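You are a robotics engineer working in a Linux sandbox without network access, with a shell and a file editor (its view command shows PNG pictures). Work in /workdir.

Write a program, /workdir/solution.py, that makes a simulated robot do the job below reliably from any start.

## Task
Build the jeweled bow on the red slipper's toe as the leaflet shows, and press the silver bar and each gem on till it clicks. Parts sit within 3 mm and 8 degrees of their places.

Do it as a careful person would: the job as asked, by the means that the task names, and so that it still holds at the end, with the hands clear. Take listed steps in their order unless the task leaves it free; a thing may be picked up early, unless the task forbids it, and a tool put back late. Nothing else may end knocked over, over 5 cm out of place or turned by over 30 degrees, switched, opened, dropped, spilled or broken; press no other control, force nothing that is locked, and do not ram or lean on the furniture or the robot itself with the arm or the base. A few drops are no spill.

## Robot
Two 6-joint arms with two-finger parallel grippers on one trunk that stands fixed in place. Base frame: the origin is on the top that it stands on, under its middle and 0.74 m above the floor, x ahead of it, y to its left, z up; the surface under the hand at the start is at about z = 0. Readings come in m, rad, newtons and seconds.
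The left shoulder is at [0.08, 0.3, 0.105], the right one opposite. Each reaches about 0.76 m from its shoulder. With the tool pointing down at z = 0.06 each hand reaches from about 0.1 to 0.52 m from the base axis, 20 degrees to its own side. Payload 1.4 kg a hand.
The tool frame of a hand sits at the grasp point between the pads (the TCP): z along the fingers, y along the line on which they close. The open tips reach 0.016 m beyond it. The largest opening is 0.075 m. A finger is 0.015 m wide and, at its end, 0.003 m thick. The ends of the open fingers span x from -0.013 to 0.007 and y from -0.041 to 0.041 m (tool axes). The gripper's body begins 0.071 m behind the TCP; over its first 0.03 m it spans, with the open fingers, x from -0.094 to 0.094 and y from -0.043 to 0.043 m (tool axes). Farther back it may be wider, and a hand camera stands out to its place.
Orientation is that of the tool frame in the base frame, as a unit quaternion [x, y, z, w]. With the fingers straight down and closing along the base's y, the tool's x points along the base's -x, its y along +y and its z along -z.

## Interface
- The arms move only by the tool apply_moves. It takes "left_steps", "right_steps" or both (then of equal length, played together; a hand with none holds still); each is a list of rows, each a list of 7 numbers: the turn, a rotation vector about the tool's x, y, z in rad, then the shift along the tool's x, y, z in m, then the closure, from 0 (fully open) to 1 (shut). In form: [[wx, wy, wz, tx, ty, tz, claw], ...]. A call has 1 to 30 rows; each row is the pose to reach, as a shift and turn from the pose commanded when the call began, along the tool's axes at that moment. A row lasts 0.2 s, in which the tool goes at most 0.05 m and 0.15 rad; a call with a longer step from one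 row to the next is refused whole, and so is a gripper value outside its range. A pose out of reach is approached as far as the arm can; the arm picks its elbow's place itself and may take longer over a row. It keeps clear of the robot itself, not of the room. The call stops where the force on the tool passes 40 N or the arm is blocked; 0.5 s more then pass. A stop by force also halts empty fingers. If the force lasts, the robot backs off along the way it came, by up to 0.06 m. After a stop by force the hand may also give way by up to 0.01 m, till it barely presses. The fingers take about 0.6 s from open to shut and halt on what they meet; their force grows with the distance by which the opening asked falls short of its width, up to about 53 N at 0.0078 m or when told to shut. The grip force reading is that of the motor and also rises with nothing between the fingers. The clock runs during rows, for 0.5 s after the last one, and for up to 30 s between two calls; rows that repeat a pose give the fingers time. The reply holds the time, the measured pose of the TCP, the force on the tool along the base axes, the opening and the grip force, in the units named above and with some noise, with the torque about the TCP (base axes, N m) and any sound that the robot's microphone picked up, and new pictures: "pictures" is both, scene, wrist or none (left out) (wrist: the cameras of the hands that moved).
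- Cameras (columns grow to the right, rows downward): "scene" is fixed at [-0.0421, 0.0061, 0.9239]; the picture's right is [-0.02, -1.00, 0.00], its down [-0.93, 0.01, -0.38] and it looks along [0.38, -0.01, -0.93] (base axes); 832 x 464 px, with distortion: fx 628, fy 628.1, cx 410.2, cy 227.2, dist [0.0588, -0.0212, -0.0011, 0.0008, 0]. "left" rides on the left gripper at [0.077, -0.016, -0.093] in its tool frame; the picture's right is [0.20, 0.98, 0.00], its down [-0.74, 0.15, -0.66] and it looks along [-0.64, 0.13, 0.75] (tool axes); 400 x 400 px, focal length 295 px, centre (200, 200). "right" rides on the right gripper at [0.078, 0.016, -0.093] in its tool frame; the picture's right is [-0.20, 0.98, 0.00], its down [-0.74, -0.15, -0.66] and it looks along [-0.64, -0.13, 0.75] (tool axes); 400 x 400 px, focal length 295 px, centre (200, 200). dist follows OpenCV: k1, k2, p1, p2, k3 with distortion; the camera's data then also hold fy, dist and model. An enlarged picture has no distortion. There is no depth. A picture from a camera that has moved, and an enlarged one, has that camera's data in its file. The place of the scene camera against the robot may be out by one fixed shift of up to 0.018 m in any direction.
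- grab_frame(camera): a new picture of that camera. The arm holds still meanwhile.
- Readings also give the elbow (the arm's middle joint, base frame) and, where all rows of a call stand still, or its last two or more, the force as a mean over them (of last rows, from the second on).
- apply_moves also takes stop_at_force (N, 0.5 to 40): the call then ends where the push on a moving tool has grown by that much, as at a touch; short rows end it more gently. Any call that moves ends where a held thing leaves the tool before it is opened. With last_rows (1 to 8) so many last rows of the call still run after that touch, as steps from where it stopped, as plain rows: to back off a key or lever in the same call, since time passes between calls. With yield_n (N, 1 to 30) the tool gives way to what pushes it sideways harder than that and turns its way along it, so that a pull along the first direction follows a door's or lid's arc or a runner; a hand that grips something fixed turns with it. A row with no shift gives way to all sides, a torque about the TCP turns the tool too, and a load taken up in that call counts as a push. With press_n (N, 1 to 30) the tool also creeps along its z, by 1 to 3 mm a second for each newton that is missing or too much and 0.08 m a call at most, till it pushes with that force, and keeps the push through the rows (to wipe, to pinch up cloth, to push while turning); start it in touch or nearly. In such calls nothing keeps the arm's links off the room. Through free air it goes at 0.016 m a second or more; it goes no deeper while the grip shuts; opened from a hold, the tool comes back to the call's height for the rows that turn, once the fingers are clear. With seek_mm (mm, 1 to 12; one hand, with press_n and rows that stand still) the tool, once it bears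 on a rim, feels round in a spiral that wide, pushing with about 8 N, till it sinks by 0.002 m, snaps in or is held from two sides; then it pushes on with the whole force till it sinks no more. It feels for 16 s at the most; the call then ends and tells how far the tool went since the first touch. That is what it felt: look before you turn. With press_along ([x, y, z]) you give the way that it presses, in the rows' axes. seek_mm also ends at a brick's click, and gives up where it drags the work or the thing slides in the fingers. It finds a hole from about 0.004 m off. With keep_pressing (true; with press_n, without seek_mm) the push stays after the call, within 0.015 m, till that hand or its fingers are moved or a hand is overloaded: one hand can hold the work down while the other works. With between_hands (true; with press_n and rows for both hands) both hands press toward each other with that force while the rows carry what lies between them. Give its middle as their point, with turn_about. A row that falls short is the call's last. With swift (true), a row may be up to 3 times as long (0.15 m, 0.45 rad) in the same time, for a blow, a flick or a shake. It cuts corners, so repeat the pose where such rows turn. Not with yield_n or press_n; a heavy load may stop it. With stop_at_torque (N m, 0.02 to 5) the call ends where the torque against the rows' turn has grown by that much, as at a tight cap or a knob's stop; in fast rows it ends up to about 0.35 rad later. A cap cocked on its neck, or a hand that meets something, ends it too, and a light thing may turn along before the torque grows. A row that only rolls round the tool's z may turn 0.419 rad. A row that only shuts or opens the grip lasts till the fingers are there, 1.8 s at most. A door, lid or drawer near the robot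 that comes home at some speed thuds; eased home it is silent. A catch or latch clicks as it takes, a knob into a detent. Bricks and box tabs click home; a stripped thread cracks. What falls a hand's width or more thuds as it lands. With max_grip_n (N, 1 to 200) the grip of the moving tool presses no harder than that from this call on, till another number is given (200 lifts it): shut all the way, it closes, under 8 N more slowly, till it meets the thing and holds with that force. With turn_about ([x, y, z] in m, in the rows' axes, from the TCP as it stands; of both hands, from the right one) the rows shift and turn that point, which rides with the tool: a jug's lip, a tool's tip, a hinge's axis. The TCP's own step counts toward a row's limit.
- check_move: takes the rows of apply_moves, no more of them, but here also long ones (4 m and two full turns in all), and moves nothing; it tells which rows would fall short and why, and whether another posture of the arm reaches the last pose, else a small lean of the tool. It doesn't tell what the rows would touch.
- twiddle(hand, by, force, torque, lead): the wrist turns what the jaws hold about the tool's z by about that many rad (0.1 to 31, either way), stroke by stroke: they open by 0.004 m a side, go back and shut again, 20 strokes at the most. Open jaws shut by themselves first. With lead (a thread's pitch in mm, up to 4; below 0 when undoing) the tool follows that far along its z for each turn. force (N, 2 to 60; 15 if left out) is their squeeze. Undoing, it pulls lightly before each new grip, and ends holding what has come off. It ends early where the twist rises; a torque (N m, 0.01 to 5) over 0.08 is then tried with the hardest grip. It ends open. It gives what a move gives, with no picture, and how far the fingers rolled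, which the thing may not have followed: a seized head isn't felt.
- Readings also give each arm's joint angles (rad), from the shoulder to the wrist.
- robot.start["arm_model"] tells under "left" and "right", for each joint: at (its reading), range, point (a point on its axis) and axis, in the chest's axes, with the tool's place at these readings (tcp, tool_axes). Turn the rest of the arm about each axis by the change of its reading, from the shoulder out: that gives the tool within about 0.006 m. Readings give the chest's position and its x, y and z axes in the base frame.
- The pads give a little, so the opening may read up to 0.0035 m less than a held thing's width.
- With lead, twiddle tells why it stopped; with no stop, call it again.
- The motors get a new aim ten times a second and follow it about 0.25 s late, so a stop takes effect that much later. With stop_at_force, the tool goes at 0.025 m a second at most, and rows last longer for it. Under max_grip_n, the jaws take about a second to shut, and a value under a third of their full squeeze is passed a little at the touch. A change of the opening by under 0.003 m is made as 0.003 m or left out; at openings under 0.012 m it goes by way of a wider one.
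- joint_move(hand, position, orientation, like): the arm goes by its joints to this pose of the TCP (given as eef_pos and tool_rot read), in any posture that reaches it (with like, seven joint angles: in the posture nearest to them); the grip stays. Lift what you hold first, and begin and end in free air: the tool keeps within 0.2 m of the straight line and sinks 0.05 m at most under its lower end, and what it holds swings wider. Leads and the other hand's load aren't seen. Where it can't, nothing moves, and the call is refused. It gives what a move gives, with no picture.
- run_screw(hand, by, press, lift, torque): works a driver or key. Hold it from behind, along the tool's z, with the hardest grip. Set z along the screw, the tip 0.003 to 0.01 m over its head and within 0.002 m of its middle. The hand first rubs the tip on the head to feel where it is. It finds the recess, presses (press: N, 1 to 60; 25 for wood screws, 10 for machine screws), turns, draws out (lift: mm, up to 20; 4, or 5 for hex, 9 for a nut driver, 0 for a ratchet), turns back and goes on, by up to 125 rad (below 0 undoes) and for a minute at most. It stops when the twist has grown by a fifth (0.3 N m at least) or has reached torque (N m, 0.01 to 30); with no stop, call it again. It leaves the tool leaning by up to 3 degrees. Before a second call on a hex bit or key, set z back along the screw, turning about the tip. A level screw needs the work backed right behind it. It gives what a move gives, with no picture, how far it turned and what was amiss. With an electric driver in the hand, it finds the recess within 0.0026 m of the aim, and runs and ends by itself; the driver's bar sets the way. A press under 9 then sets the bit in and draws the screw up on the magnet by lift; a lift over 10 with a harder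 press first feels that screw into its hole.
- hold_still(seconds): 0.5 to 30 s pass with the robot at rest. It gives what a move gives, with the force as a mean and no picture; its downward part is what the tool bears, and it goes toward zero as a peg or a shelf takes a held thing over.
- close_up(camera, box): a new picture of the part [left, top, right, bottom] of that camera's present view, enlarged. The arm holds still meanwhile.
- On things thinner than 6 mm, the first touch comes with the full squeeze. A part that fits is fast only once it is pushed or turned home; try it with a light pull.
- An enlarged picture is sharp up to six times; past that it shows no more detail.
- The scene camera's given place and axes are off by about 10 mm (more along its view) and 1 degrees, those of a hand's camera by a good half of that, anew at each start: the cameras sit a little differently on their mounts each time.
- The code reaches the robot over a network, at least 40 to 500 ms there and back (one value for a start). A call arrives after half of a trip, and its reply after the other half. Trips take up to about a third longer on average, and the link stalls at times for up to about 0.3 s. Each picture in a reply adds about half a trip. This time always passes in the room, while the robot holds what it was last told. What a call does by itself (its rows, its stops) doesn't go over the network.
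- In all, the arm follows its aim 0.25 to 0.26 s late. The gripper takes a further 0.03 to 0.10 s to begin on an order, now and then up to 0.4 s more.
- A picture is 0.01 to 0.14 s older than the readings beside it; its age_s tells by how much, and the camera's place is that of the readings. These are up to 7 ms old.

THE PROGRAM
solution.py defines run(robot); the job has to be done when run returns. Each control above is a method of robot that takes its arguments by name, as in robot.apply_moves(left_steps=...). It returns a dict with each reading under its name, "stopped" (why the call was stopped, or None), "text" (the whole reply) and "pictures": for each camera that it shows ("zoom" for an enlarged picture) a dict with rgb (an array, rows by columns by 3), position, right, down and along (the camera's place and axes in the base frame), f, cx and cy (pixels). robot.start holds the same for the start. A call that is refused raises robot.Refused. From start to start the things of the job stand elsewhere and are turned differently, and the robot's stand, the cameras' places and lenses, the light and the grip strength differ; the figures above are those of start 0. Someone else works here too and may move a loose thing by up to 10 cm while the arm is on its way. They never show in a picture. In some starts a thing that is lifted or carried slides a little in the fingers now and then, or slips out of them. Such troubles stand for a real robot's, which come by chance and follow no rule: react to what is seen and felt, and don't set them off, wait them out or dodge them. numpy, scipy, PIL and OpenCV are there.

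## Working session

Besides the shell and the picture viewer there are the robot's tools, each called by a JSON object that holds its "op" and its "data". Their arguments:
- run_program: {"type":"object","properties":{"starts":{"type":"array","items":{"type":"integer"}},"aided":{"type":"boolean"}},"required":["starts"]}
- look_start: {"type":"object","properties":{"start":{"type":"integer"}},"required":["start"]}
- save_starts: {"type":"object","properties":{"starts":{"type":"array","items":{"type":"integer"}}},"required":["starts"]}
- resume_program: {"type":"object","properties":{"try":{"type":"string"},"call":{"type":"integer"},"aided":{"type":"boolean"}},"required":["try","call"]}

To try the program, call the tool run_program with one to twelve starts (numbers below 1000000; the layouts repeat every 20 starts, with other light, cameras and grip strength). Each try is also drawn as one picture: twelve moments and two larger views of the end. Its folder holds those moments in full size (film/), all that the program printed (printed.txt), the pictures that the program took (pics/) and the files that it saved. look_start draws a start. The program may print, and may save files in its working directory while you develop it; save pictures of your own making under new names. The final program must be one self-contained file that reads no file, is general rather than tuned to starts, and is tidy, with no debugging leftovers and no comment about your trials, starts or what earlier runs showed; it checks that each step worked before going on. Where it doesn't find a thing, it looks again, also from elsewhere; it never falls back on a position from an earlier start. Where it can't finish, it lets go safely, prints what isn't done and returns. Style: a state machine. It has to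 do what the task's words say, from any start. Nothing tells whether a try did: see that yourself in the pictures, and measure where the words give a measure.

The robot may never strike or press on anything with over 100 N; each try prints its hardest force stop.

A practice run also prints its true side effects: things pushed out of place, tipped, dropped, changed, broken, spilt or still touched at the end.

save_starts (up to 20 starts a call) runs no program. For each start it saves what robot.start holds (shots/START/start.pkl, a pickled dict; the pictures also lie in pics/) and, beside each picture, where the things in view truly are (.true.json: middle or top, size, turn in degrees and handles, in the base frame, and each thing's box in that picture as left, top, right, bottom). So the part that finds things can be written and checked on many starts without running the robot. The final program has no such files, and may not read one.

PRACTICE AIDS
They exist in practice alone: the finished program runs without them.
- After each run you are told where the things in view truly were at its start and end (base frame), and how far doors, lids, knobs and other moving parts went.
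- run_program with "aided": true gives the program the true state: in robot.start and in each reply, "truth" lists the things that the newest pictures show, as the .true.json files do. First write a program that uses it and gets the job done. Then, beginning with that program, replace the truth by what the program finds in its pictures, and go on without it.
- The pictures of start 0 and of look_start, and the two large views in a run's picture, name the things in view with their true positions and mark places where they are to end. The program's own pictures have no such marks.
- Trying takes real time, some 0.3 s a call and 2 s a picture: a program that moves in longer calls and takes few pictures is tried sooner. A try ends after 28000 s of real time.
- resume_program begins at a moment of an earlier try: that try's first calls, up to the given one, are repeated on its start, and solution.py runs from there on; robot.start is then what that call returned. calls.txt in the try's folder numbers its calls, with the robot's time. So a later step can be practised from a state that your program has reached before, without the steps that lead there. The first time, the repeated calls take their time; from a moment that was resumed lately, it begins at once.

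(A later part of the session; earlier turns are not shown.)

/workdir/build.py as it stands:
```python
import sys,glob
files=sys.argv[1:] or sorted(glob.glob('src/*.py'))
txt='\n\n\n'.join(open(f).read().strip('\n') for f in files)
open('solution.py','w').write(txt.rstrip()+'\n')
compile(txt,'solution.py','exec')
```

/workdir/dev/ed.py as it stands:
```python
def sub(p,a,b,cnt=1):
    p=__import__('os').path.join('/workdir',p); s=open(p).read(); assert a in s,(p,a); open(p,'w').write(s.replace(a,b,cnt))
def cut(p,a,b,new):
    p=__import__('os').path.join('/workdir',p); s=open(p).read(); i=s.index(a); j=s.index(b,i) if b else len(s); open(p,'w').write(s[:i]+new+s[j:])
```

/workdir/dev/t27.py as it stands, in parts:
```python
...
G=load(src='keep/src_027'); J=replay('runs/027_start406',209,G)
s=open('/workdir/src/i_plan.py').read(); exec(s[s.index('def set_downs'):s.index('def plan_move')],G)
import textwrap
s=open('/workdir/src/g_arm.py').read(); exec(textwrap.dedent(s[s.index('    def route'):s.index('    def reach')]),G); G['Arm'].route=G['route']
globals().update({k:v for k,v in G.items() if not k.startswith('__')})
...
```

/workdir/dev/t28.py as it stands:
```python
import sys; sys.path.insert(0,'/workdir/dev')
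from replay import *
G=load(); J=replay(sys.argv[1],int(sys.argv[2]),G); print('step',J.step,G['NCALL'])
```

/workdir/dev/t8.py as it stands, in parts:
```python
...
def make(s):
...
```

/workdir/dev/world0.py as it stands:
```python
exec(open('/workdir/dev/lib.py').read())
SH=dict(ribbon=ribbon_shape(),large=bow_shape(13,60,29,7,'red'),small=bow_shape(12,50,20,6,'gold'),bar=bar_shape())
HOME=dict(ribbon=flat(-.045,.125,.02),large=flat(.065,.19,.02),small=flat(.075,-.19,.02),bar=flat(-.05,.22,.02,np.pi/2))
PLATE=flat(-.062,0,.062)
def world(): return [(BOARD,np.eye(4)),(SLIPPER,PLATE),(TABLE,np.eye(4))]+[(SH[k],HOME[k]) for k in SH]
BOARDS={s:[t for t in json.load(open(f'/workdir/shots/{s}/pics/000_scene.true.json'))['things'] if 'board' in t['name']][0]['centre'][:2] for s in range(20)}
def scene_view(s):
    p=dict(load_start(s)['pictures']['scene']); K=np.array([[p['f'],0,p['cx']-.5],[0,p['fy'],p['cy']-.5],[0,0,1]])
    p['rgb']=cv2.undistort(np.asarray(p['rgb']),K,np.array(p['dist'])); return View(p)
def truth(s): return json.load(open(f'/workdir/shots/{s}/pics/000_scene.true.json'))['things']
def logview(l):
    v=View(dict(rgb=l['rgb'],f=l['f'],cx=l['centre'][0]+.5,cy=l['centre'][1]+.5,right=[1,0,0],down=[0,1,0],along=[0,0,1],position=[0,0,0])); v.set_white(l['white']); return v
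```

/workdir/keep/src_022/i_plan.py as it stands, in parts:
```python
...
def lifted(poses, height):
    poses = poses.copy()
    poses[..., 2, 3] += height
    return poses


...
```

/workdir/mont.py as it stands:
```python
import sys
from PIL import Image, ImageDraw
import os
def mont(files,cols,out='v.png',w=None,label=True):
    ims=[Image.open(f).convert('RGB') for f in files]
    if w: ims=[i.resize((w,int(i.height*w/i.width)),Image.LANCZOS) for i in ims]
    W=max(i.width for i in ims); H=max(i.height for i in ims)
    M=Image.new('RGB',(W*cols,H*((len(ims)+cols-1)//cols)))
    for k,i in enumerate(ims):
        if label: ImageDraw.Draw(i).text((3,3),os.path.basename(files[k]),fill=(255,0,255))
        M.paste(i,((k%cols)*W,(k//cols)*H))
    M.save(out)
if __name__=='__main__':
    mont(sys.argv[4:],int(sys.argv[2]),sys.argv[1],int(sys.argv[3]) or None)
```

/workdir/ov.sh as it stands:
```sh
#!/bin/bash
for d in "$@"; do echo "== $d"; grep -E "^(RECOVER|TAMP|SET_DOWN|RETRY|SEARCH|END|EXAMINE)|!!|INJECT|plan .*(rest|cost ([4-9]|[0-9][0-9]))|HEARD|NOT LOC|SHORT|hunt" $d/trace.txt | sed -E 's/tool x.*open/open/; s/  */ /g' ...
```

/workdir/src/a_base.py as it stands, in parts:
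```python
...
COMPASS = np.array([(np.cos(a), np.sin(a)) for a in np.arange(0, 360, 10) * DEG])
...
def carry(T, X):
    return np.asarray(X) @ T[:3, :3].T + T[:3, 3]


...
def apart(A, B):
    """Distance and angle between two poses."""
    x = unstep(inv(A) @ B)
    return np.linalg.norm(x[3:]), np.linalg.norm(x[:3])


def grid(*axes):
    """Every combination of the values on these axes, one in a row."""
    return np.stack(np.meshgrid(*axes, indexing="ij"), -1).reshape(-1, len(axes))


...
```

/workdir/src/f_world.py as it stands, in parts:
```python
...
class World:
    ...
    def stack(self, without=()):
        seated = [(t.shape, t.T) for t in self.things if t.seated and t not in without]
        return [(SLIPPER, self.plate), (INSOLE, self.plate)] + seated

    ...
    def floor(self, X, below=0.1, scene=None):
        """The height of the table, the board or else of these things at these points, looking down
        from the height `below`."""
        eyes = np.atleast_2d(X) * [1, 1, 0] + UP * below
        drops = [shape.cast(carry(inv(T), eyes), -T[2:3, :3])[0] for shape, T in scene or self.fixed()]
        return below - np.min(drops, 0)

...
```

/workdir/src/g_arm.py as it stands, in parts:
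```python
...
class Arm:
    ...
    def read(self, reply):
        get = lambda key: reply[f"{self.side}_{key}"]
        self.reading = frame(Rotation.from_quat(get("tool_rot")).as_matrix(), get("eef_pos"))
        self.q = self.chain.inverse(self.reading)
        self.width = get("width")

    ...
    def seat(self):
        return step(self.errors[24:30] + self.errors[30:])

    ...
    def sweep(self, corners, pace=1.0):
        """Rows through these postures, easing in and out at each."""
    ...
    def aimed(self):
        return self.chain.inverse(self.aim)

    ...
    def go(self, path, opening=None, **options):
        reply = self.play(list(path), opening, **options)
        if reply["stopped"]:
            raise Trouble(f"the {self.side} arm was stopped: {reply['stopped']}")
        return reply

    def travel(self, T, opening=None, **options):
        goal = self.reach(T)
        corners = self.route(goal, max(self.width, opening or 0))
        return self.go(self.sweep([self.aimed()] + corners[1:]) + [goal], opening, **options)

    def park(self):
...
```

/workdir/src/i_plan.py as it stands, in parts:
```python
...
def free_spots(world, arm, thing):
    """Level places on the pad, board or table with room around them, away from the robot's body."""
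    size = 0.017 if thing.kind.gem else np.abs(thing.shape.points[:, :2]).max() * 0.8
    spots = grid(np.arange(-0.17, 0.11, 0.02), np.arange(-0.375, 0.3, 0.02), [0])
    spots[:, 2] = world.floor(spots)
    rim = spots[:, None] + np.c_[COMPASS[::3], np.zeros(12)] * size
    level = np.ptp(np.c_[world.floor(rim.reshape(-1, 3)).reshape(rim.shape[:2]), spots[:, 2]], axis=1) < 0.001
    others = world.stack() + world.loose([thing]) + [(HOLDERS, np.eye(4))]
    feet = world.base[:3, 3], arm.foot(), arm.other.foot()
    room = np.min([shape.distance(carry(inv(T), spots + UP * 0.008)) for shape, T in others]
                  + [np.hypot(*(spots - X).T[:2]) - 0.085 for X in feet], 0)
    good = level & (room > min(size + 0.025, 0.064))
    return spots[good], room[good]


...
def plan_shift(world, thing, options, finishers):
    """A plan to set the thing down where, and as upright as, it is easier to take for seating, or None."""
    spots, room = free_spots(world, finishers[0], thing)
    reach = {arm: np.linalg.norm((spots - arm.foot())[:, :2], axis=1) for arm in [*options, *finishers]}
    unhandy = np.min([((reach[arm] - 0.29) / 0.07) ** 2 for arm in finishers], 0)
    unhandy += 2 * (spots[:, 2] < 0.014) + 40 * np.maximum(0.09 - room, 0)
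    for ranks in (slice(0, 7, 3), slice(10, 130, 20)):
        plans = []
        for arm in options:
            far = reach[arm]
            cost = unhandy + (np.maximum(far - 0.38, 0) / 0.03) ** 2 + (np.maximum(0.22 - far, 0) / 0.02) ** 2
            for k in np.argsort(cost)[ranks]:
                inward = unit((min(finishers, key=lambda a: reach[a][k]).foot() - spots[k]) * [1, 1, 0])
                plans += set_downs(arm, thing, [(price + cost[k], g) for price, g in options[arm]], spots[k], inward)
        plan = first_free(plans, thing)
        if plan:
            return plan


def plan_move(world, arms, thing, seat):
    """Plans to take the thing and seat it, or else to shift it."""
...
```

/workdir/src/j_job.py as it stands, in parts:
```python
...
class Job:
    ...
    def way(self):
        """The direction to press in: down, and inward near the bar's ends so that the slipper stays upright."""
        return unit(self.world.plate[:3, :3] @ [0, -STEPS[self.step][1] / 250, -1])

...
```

View /workdir/v.png

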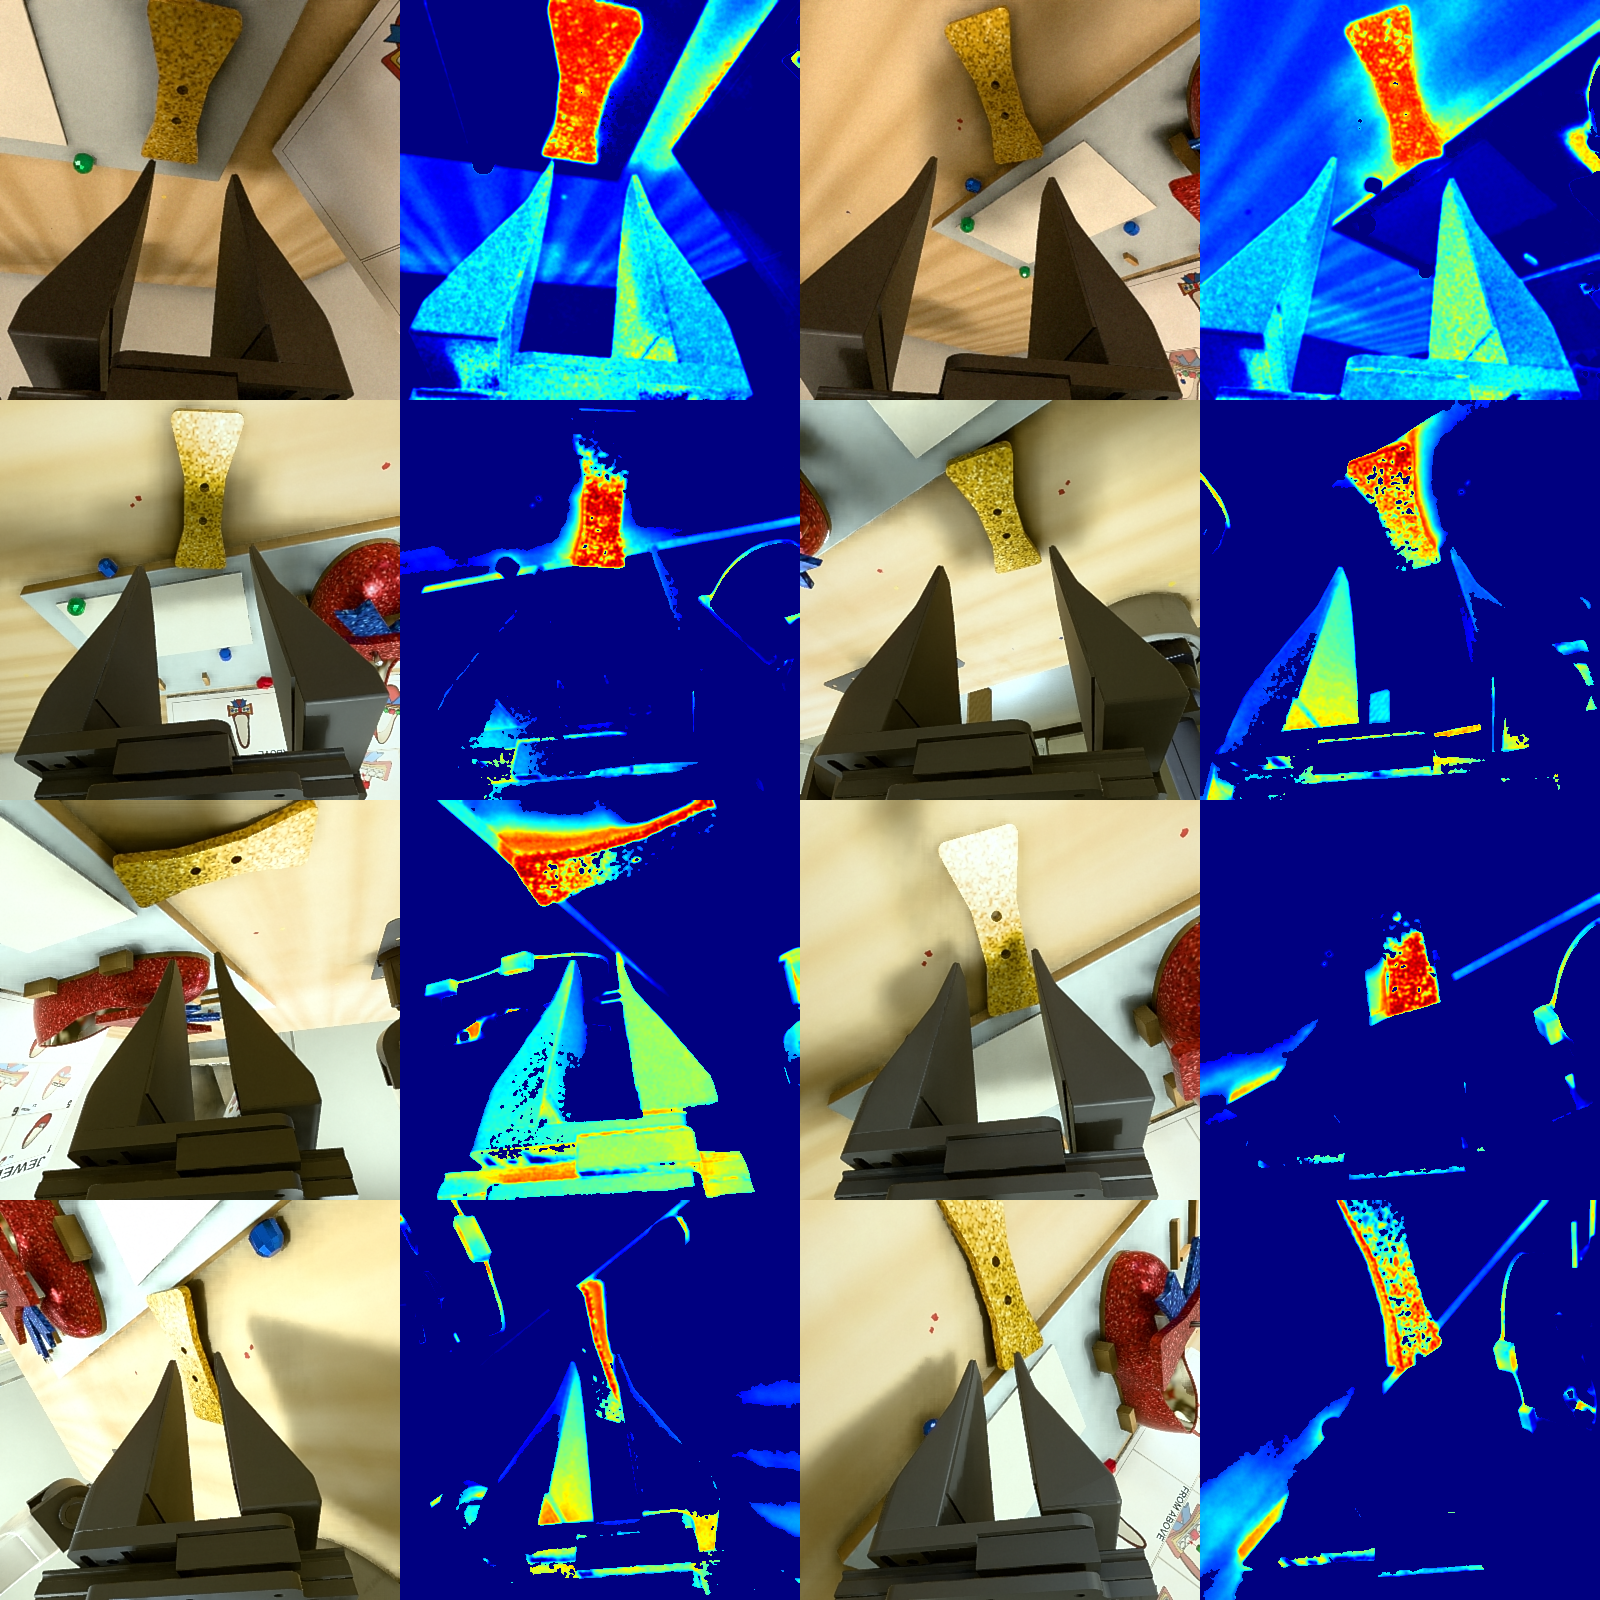

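```bash
cd /workdir && for f in runs/03[789]_*/trace.txt runs/040_*/trace.txt; do awk -v f=$f '/^THINK step/{s=$3} /plan .* rest/{ if (s<4) {print f, "step", s, $0}}' $f; done | grep -v start701 | sed 's/tool x.*open//' | cut -c1-150; cat dev/t8.py | head -40
```

```text
# offline planner test
exec(open('/workdir/dev/world0.py').read())
import time
class R0:
    def __init__(s,st): s.start=st
def make(s):
    st=load_start(s); w=World(); b=BOARDS[s]; w.base=inv(flat(b[0],b[1]))
    tr=truth(s); lf=[t for t in tr if 'leaflet' in t['name']]
    if lf: lf=lf[0]; w.leaflet=flat(lf['centre'][0]-b[0],lf['centre'][1]-b[1],0,(lf['yaw']+90)*DEG)@flat(-.0965,0)
    L,R=Arm(R0(st),'left',w),Arm(R0(st),'right',w); L.other,R.other=R,L
    w.things=w.things[:4]
    for a in (L,R):
        a.q=a.rest; a.ready=True
    for t in tr:
        if 'gem' in t['name']:
            kind=RED_GEM if 'square' in t['name'] else GREEN_GEM if max(t['size'])>.0135 else BLUE_GEM
            p=np.array(t['centre'])-[b[0],b[1],0]
            g=Thing(kind,frame(rot(UP*t['yaw']*DEG)@rot([t['tilt']*DEG,0,0]))); g.T=shifted(g.T,p-g.middle()); rest_on_floor(w,g); w.things.append(g)
    return w,L,R
if __name__=='__main__':
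  np.set_printoptions(precision=2)
  for s in map(int,sys.argv[1:]):
    w,L,R=make(s); print('layout',s,BOARDS[s])
    for k,(kind,_,_) in enumerate(STEPS):
        left=[t for t in w.things if t.kind is kind and not t.seated]
        if not left: print('  missing',kind.name); continue
        th=left[0]; out='  %-10s (%4.0f %4.0f t%3.0f)'%(kind.name,*th.middle()[:2]*1e3,tilt_of(th.T)/DEG)
        v=[vantage(a,th.middle(),.17,None,th) for a in (L,R)]; out+=' v'+''.join('-' if x is None else 'LR'[i] for i,x in enumerate(v))
        for n in range(5):
            t=time.time()
            try: p=plan_move(w,[L,R],th,w.seat(k))
            except Trouble as e: out+=' !! %s'%e; break
            T=th.T@p.grasp.T
            out+=' | %s c%.1f lean%.0f %.1fs'%(p.arm.side[0],p.cost,np.arccos(-T[2,2])/DEG,time.time()-t)
            if p.rest is None: break
            th.T=p.rest; tl=tilt_of(th.T)/DEG; out+=' ->(%.0f %.0f t%.0f)'%(*th.middle()[:2]*1e3,tl)
            new=0 if tl<36 else 90 if tl<140 else 180
            if kind.gem and tl>.1:
                ax=unit(np.cross(UP,th.T[:3,2])); m=th.middle(); th.T=frame(rot(ax*(new-tl)*DEG)@th.T[:3,:3]); th.T=shifted(th.T,m-th.middle()); th.T=shifted(th.T,UP*(w.floor(m)[0]-carry(th.T,th.shape.points)[:,2].min()))
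        print(out); th.T=w.seat(k)@(p.turn if p.turn is not None else np.eye(4)); th.seated=True
```

```bash
cd /workdir && cat > /tmp/e1.py <<'EOF'
exec(open('/workdir/dev/ed.py').read())
sub('src/g_arm.py','''        return self.go(self.sweep([self.aimed()] + corners[1:]) + [goal], opening, **options)
''','''        reply = self.go(self.sweep([self.aimed()] + corners[1:]) + [goal], opening, **options)
        lagging = apart(self.aim, self.reading)[0] > 0.009
        return self.go([goal] * 4, **options) if lagging else reply
''')
sub('src/g_arm.py','''    def travel(self, T, opening=None, **options):
''','''    def travel(self, T, opening=None, **options):
        """Goes to T by a free way. A nearly stretched arm needs more time to arrive."""
''')
cut('src/i_plan.py','    size = 0.017 if thing.kind.gem','    others = world.stack()','''    size = max(np.linalg.norm(thing.shape.points - thing.shape.middle, axis=1).max() + 0.003, 0.017)
    spots = grid(np.arange(-0.19, 0.11, 0.02), np.arange(-0.375, 0.3, 0.02), [0])
    spots[:, 2] = world.floor(spots)
    around, under = (np.array([world.floor(spots + [*c * r, 0]) for c in COMPASS[::2]]) - spots[:, 2]
                     for r in (size, min(size, 0.03)))
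    level = (around.max(0) < 0.001) & (np.abs(under).max(0) < 0.001)
''')
sub('src/i_plan.py','room > min(size + 0.025, 0.064)','room > (size + 0.025 if thing.kind.gem else max(size, 0.06))')
sub('src/i_plan.py','''    """A plan to set the thing down where, and as upright as, it is easier to take for seating, or None."""''',
'''    """A plan to set the thing down where, and as upright as, it is easier to take for seating, or None.
    Gold is hard to make out on the table's wood, and a spot that has failed more than once is given up."""''')
sub('src/i_plan.py','''40 * np.maximum(0.09 - room, 0)
''','''40 * np.maximum(0.09 - room, 0)
    unhandy += 6 * (spots[:, 2] < 0.005) * (thing.kind.paint == "gold")
    unhandy += 3 * np.maximum(sum(np.hypot(*(spots - T[:3, 3]).T[:2]) < 0.025 for _, T in thing.tried) - 2, 0)
''')
EOF
python3 /tmp/e1.py; grep -n "COMPASS =" src/*.py; cat > dev/t46.py <<'EOF'
# flat parts that have to be set down: which spots?
__name__='x'
exec(open('/workdir/dev/t8.py').read())
for s in map(int,sys.argv[1:]):
    w,L,R=make(s); out='%2d %s'%(s,BOARDS[s])
    for k in range(4):
        th=w.things[k]; th.level=False; t=time.time()
        n=len(free_spots(w,L,th)[0])
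        try:
            p=plan_move(w,[L,R],th,w.seat(k)); m=carry(p.rest,th.shape.middle)*1e3
            th.T=lifted(p.rest,-.001); th.level=True
            q=plan_move(w,[L,R],th,w.seat(k))
            out+=' | n%d %s c%.0f (%.0f %.0f %.0f) %s%s'%(n,p.arm.side[0],p.cost,m[0],m[1],p.rest[2,3]*1e3,q.arm.side[0],'%.0f'%q.cost if q.rest is None else ' AGAIN')
        except Trouble as e: out+=' | !! %s'%e
        th.T=w.seat(k); th.seated=True
    print(out,flush=True)
EOF
(python3 dev/t46.py 0 1 2 3 4 5 6 7 8 9 > /tmp/a.txt 2>&1 &) ; python3 dev/t46.py 10 11 12 13 14 15 16 17 18 19 > /tmp/b.txt 2>&1; sleep 5; cat /tmp/a.txt /tmp/b.txt
```

```text
src/a_base.py:22:COMPASS = np.array([(np.cos(a), np.sin(a)) for a in np.arange(0, 360, 10) * DEG])
 0 [0.36, 0.01] | n80 l c3 (-170 -75 1) l2 | n44 l c3 (-190 25 1) l3 | n60 r c1 (-30 -215 16) r3 | n73 l c3 (-190 25 1) l1
 1 [0.36, 0.16] | n84 l c2 (-70 -135 16) l1 | n48 l c2 (-70 -135 16) l2 | n67 r c3 (-70 -135 16) l2 | n78 l c2 (-70 -135 16) l0
 2 [0.36, 0.21] | n88 l c1 (-70 -155 16) l1 | n57 l c1 (-70 -155 16) l2 | n72 l c2 (-70 -155 16) l2 | n84 l c1 (-70 -155 16) l0
 3 [0.26, 0.31] | n43 l c2 (-190 285 1) l3 | n26 l c2 (-190 285 1) l2 | n35 l c3 (-70 -175 16) l2 | n43 l c2 (-190 285 1) l1
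 4 [0.36, 0.31] | n94 l c1 (-30 -135 16) l1 | n57 l c1 (-30 -135 16) l2 | n74 l c1 (-30 -175 16) l2 | n90 l c1 (-30 -175 16) l0
 5 [0.31, 0.21] | n82 l c1 (-70 -195 16) l1 | n47 l c1 (-70 -195 16) l2 | n67 l c1 (-70 -195 16) l2 | n78 l c1 (-70 -195 16) l0
 6 [0.31, 0.06] | n54 l c3 (-50 -135 16) l1 | n30 l c3 (-50 -135 16) l2 | n49 r c1 (-30 -155 16) r3 | n51 l c3 (-50 -135 16) l0
 7 [0.36, 0.21] | n74 l c2 (-50 -135 16) l1 | n40 l c2 (-190 -175 1) l2 | n52 l c3 (-50 -135 16) l2 | n70 l c2 (-50 -135 16) l0
 8 [0.26, 0.31] | n61 l c1 (-30 -155 16) l3 | n35 l c2 (-30 -155 16) l2 | n50 l c1 (-30 -155 16) l2 | n61 l c2 (-30 -155 16) l1
 9 [0.36, 0.26] | n98 l c1 (-70 -175 16) l1 | n57 l c1 (-70 -175 16) l2 | n73 l c2 (-70 -175 16) l2 | n94 l c1 (-70 -175 16) l0
10 [0.36, 0.21] | n65 l c3 (-50 -175 16) l1 | n38 l c3 (-50 -195 16) l2 | n49 l c3 (-50 -175 16) l2 | n61 l c3 (-50 -175 16) l0
11 [0.31, 0.31] | n69 l c1 (-30 -215 16) l1 | n40 l c1 (-30 -215 16) l2 | n56 l c1 (-30 -215 16) l2 | n69 l c1 (-30 -215 16) l0
12 [0.31, 0.31] | n67 l c1 (-30 -215 16) l1 | n37 l c2 (-190 265 1) l2 | n54 l c1 (-30 -215 16) l2 | n67 l c1 (-30 -215 16) l0
13 [0.36, 0.21] | n61 l c1 (-70 -135 16) l1 | n33 l c2 (-190 -175 1) l2 | n45 l c2 (-70 -135 16) l2 | n57 l c2 (-70 -135 16) l0
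14 [0.36, 0.26] | n96 l c1 (-70 -155 16) l1 | n52 l c2 (-190 -215 1) l2 | n71 l c2 (-70 -155 16) l2 | n92 l c1 (-70 -155 16) l0
15 [0.31, 0.31] | n70 l c1 (-30 -135 16) l1 | n39 l c2 (-190 265 1) l2 | n55 l c1 (-30 -135 16) l2 | n70 l c2 (-30 -135 16) l0
16 [0.26, 0.26] | n54 l c3 (-190 285 1) l1 | n31 l c3 (-190 285 1) l2 | n46 l c9 (-190 285 1) l2 | n54 l c3 (-190 285 1) l0
17 [0.36, 0.31] | n80 l c1 (-70 -215 16) l1 | n44 l c1 (-70 -215 16) l2 | n56 l c1 (-70 -215 16) l2 | n76 l c1 (-70 -215 16) l0
18 [0.31, 0.16] | n65 l c1 (-50 -135 16) l1 | n34 l c2 (-50 -135 16) l2 | n53 r c1 (-50 -135 16) l2 | n61 l c2 (-50 -135 16) l0
19 [0.36, 0.21] | n88 l c1 (-70 -135 16) l1 | n53 l c1 (-70 -135 16) l2 | n66 l c2 (-70 -155 16) l2 | n84 l c1 (-70 -155 16) l0
```

```bash
cd /workdir && ls shots/3 shots/3/pics; python3 mont.py a.png 3 533 $(for s in 3 8 16 12 1003 1016 1008 1011 1015; do ls shots/$s/pics/*scene.png | head -1; done)
```

```text
shots/3:
pics
start.pkl

shots/3/pics:
000_left.json
000_left.png
000_left.true.json
000_right.json
000_right.png
000_right.true.json
000_scene.json
000_scene.png
000_scene.true.json
```

View /workdir/a.png

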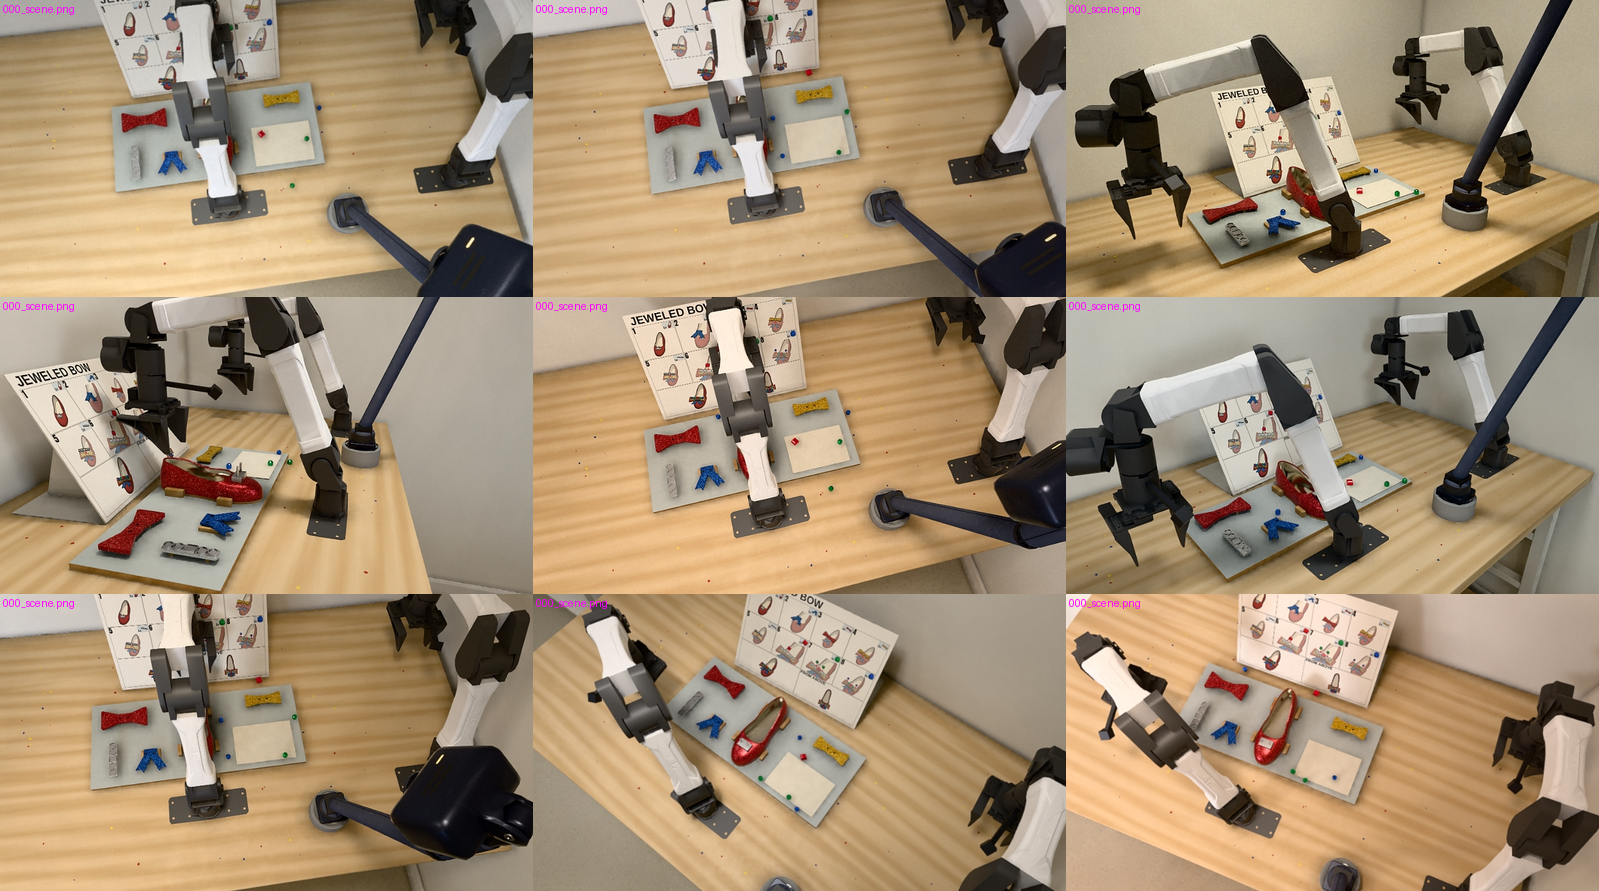

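```bash
cd /workdir; (timeout 560 python3 dev/t40.py 11 150 > /tmp/a.txt 2>&1 &) ; timeout 560 python3 dev/t8.py $(seq 0 19) > /tmp/b.txt 2>&1; grep -c . /tmp/b.txt; grep '!!\|Error' /tmp/b.txt; grep -e '->' /tmp/b.txt | cut -c1-190; python3 dev/t28.py runs/040_start700 400 | tail -2
```

```text
202
  blue gem   (-128 -197 t 90) vLR | l c27.0 lean15 1.4s ->(-70 -135 t95) | l c4.1 lean40 1.3s ->(-70 -135 t10) | l c0.0 leannan 1.2s
  blue gem   (  16 -126 t 90) vLR | r c22.6 lean15 1.0s ->(-70 -235 t95) | r c2.8 lean40 1.8s ->(-70 -235 t10) | l c0.0 leannan 1.1s
  blue gem   (-127 -229 t 90) vLR | l c25.5 lean15 1.3s ->(-70 -155 t95) | l c3.0 lean40 1.5s ->(-70 -155 t10) | l c0.0 lean0 0.9s
  red gem    ( 136 -164 t180) vLR | l c27.4 lean40 0.7s ->(-30 -175 t105) | l c3.0 lean40 1.0s ->(-30 -175 t15) | l c0.0 leannan 0.3s
  blue gem   (-128 -120 t 90) vLR | r c23.5 lean15 1.4s ->(-30 -175 t95) | r c3.1 lean40 1.4s ->(-30 -175 t15) | l c0.1 leannan 1.2s
  blue gem   (  35 -325 t 90) vLR | l c21.9 lean15 1.0s ->(-70 -155 t95) | l c3.5 lean40 1.6s ->(-70 -155 t15) | l c0.0 leannan 1.2s
  red gem    ( 147 -189 t180) vLR | l c26.4 lean40 1.0s ->(-30 -155 t105) | l c7.6 lean30 0.6s ->(-30 -155 t25) | l c0.6 leannan 0.4s
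  blue gem   ( -95 -266 t 90) vLR | l c22.3 lean15 1.3s ->(-70 -215 t95) | l c2.6 lean40 1.5s ->(-70 -235 t10) | l c0.0 leannan 0.9s
  blue gem   ( 151  -87 t143) vLR | r c38.8 lean37 1.8s ->(-70 -195 t140) | r c24.2 lean40 4.0s ->(-70 -195 t100) | l c3.5 lean40 1.7s ->(-70 -155 t15) | l c0.0 leannan 1.5s
  red gem    ( 148  -59 t180) vLR | l c58.1 lean20 0.9s ->(-30 -135 t125) | l c7.6 lean30 1.4s ->(-30 -135 t25) | l c0.0 leannan 0.3s
  blue gem   ( 141  171 t180) vL- | l c25.3 lean40 1.6s ->(-70 -215 t105) | l c3.1 lean40 1.4s ->(-70 -235 t15) | l c0.0 leannan 1.0s
  blue gem   (  13 -302 t 92) vLR | l c21.4 lean15 1.8s ->(-50 -155 t95) | l c3.1 lean40 1.4s ->(-50 -155 t15) | l c0.0 leannan 0.7s
step 9 [267]
```

```bash
cd /workdir && sleep 200; wc -l /tmp/a.txt; grep '!!\|Error' /tmp/a.txt; python3 build.py src/*.py dev/hook.py
```

```text
152 /tmp/a.txt
31 b(0.36 0.21) red gem   ( 154 -228 t 90) gap 60 vLR !! no hand can take the red gem where it lies
64 b(0.36 0.21) blue gem  ( 128   34 t  0) gap 17 vL- !! no hand can take the blue gem where it lies
```

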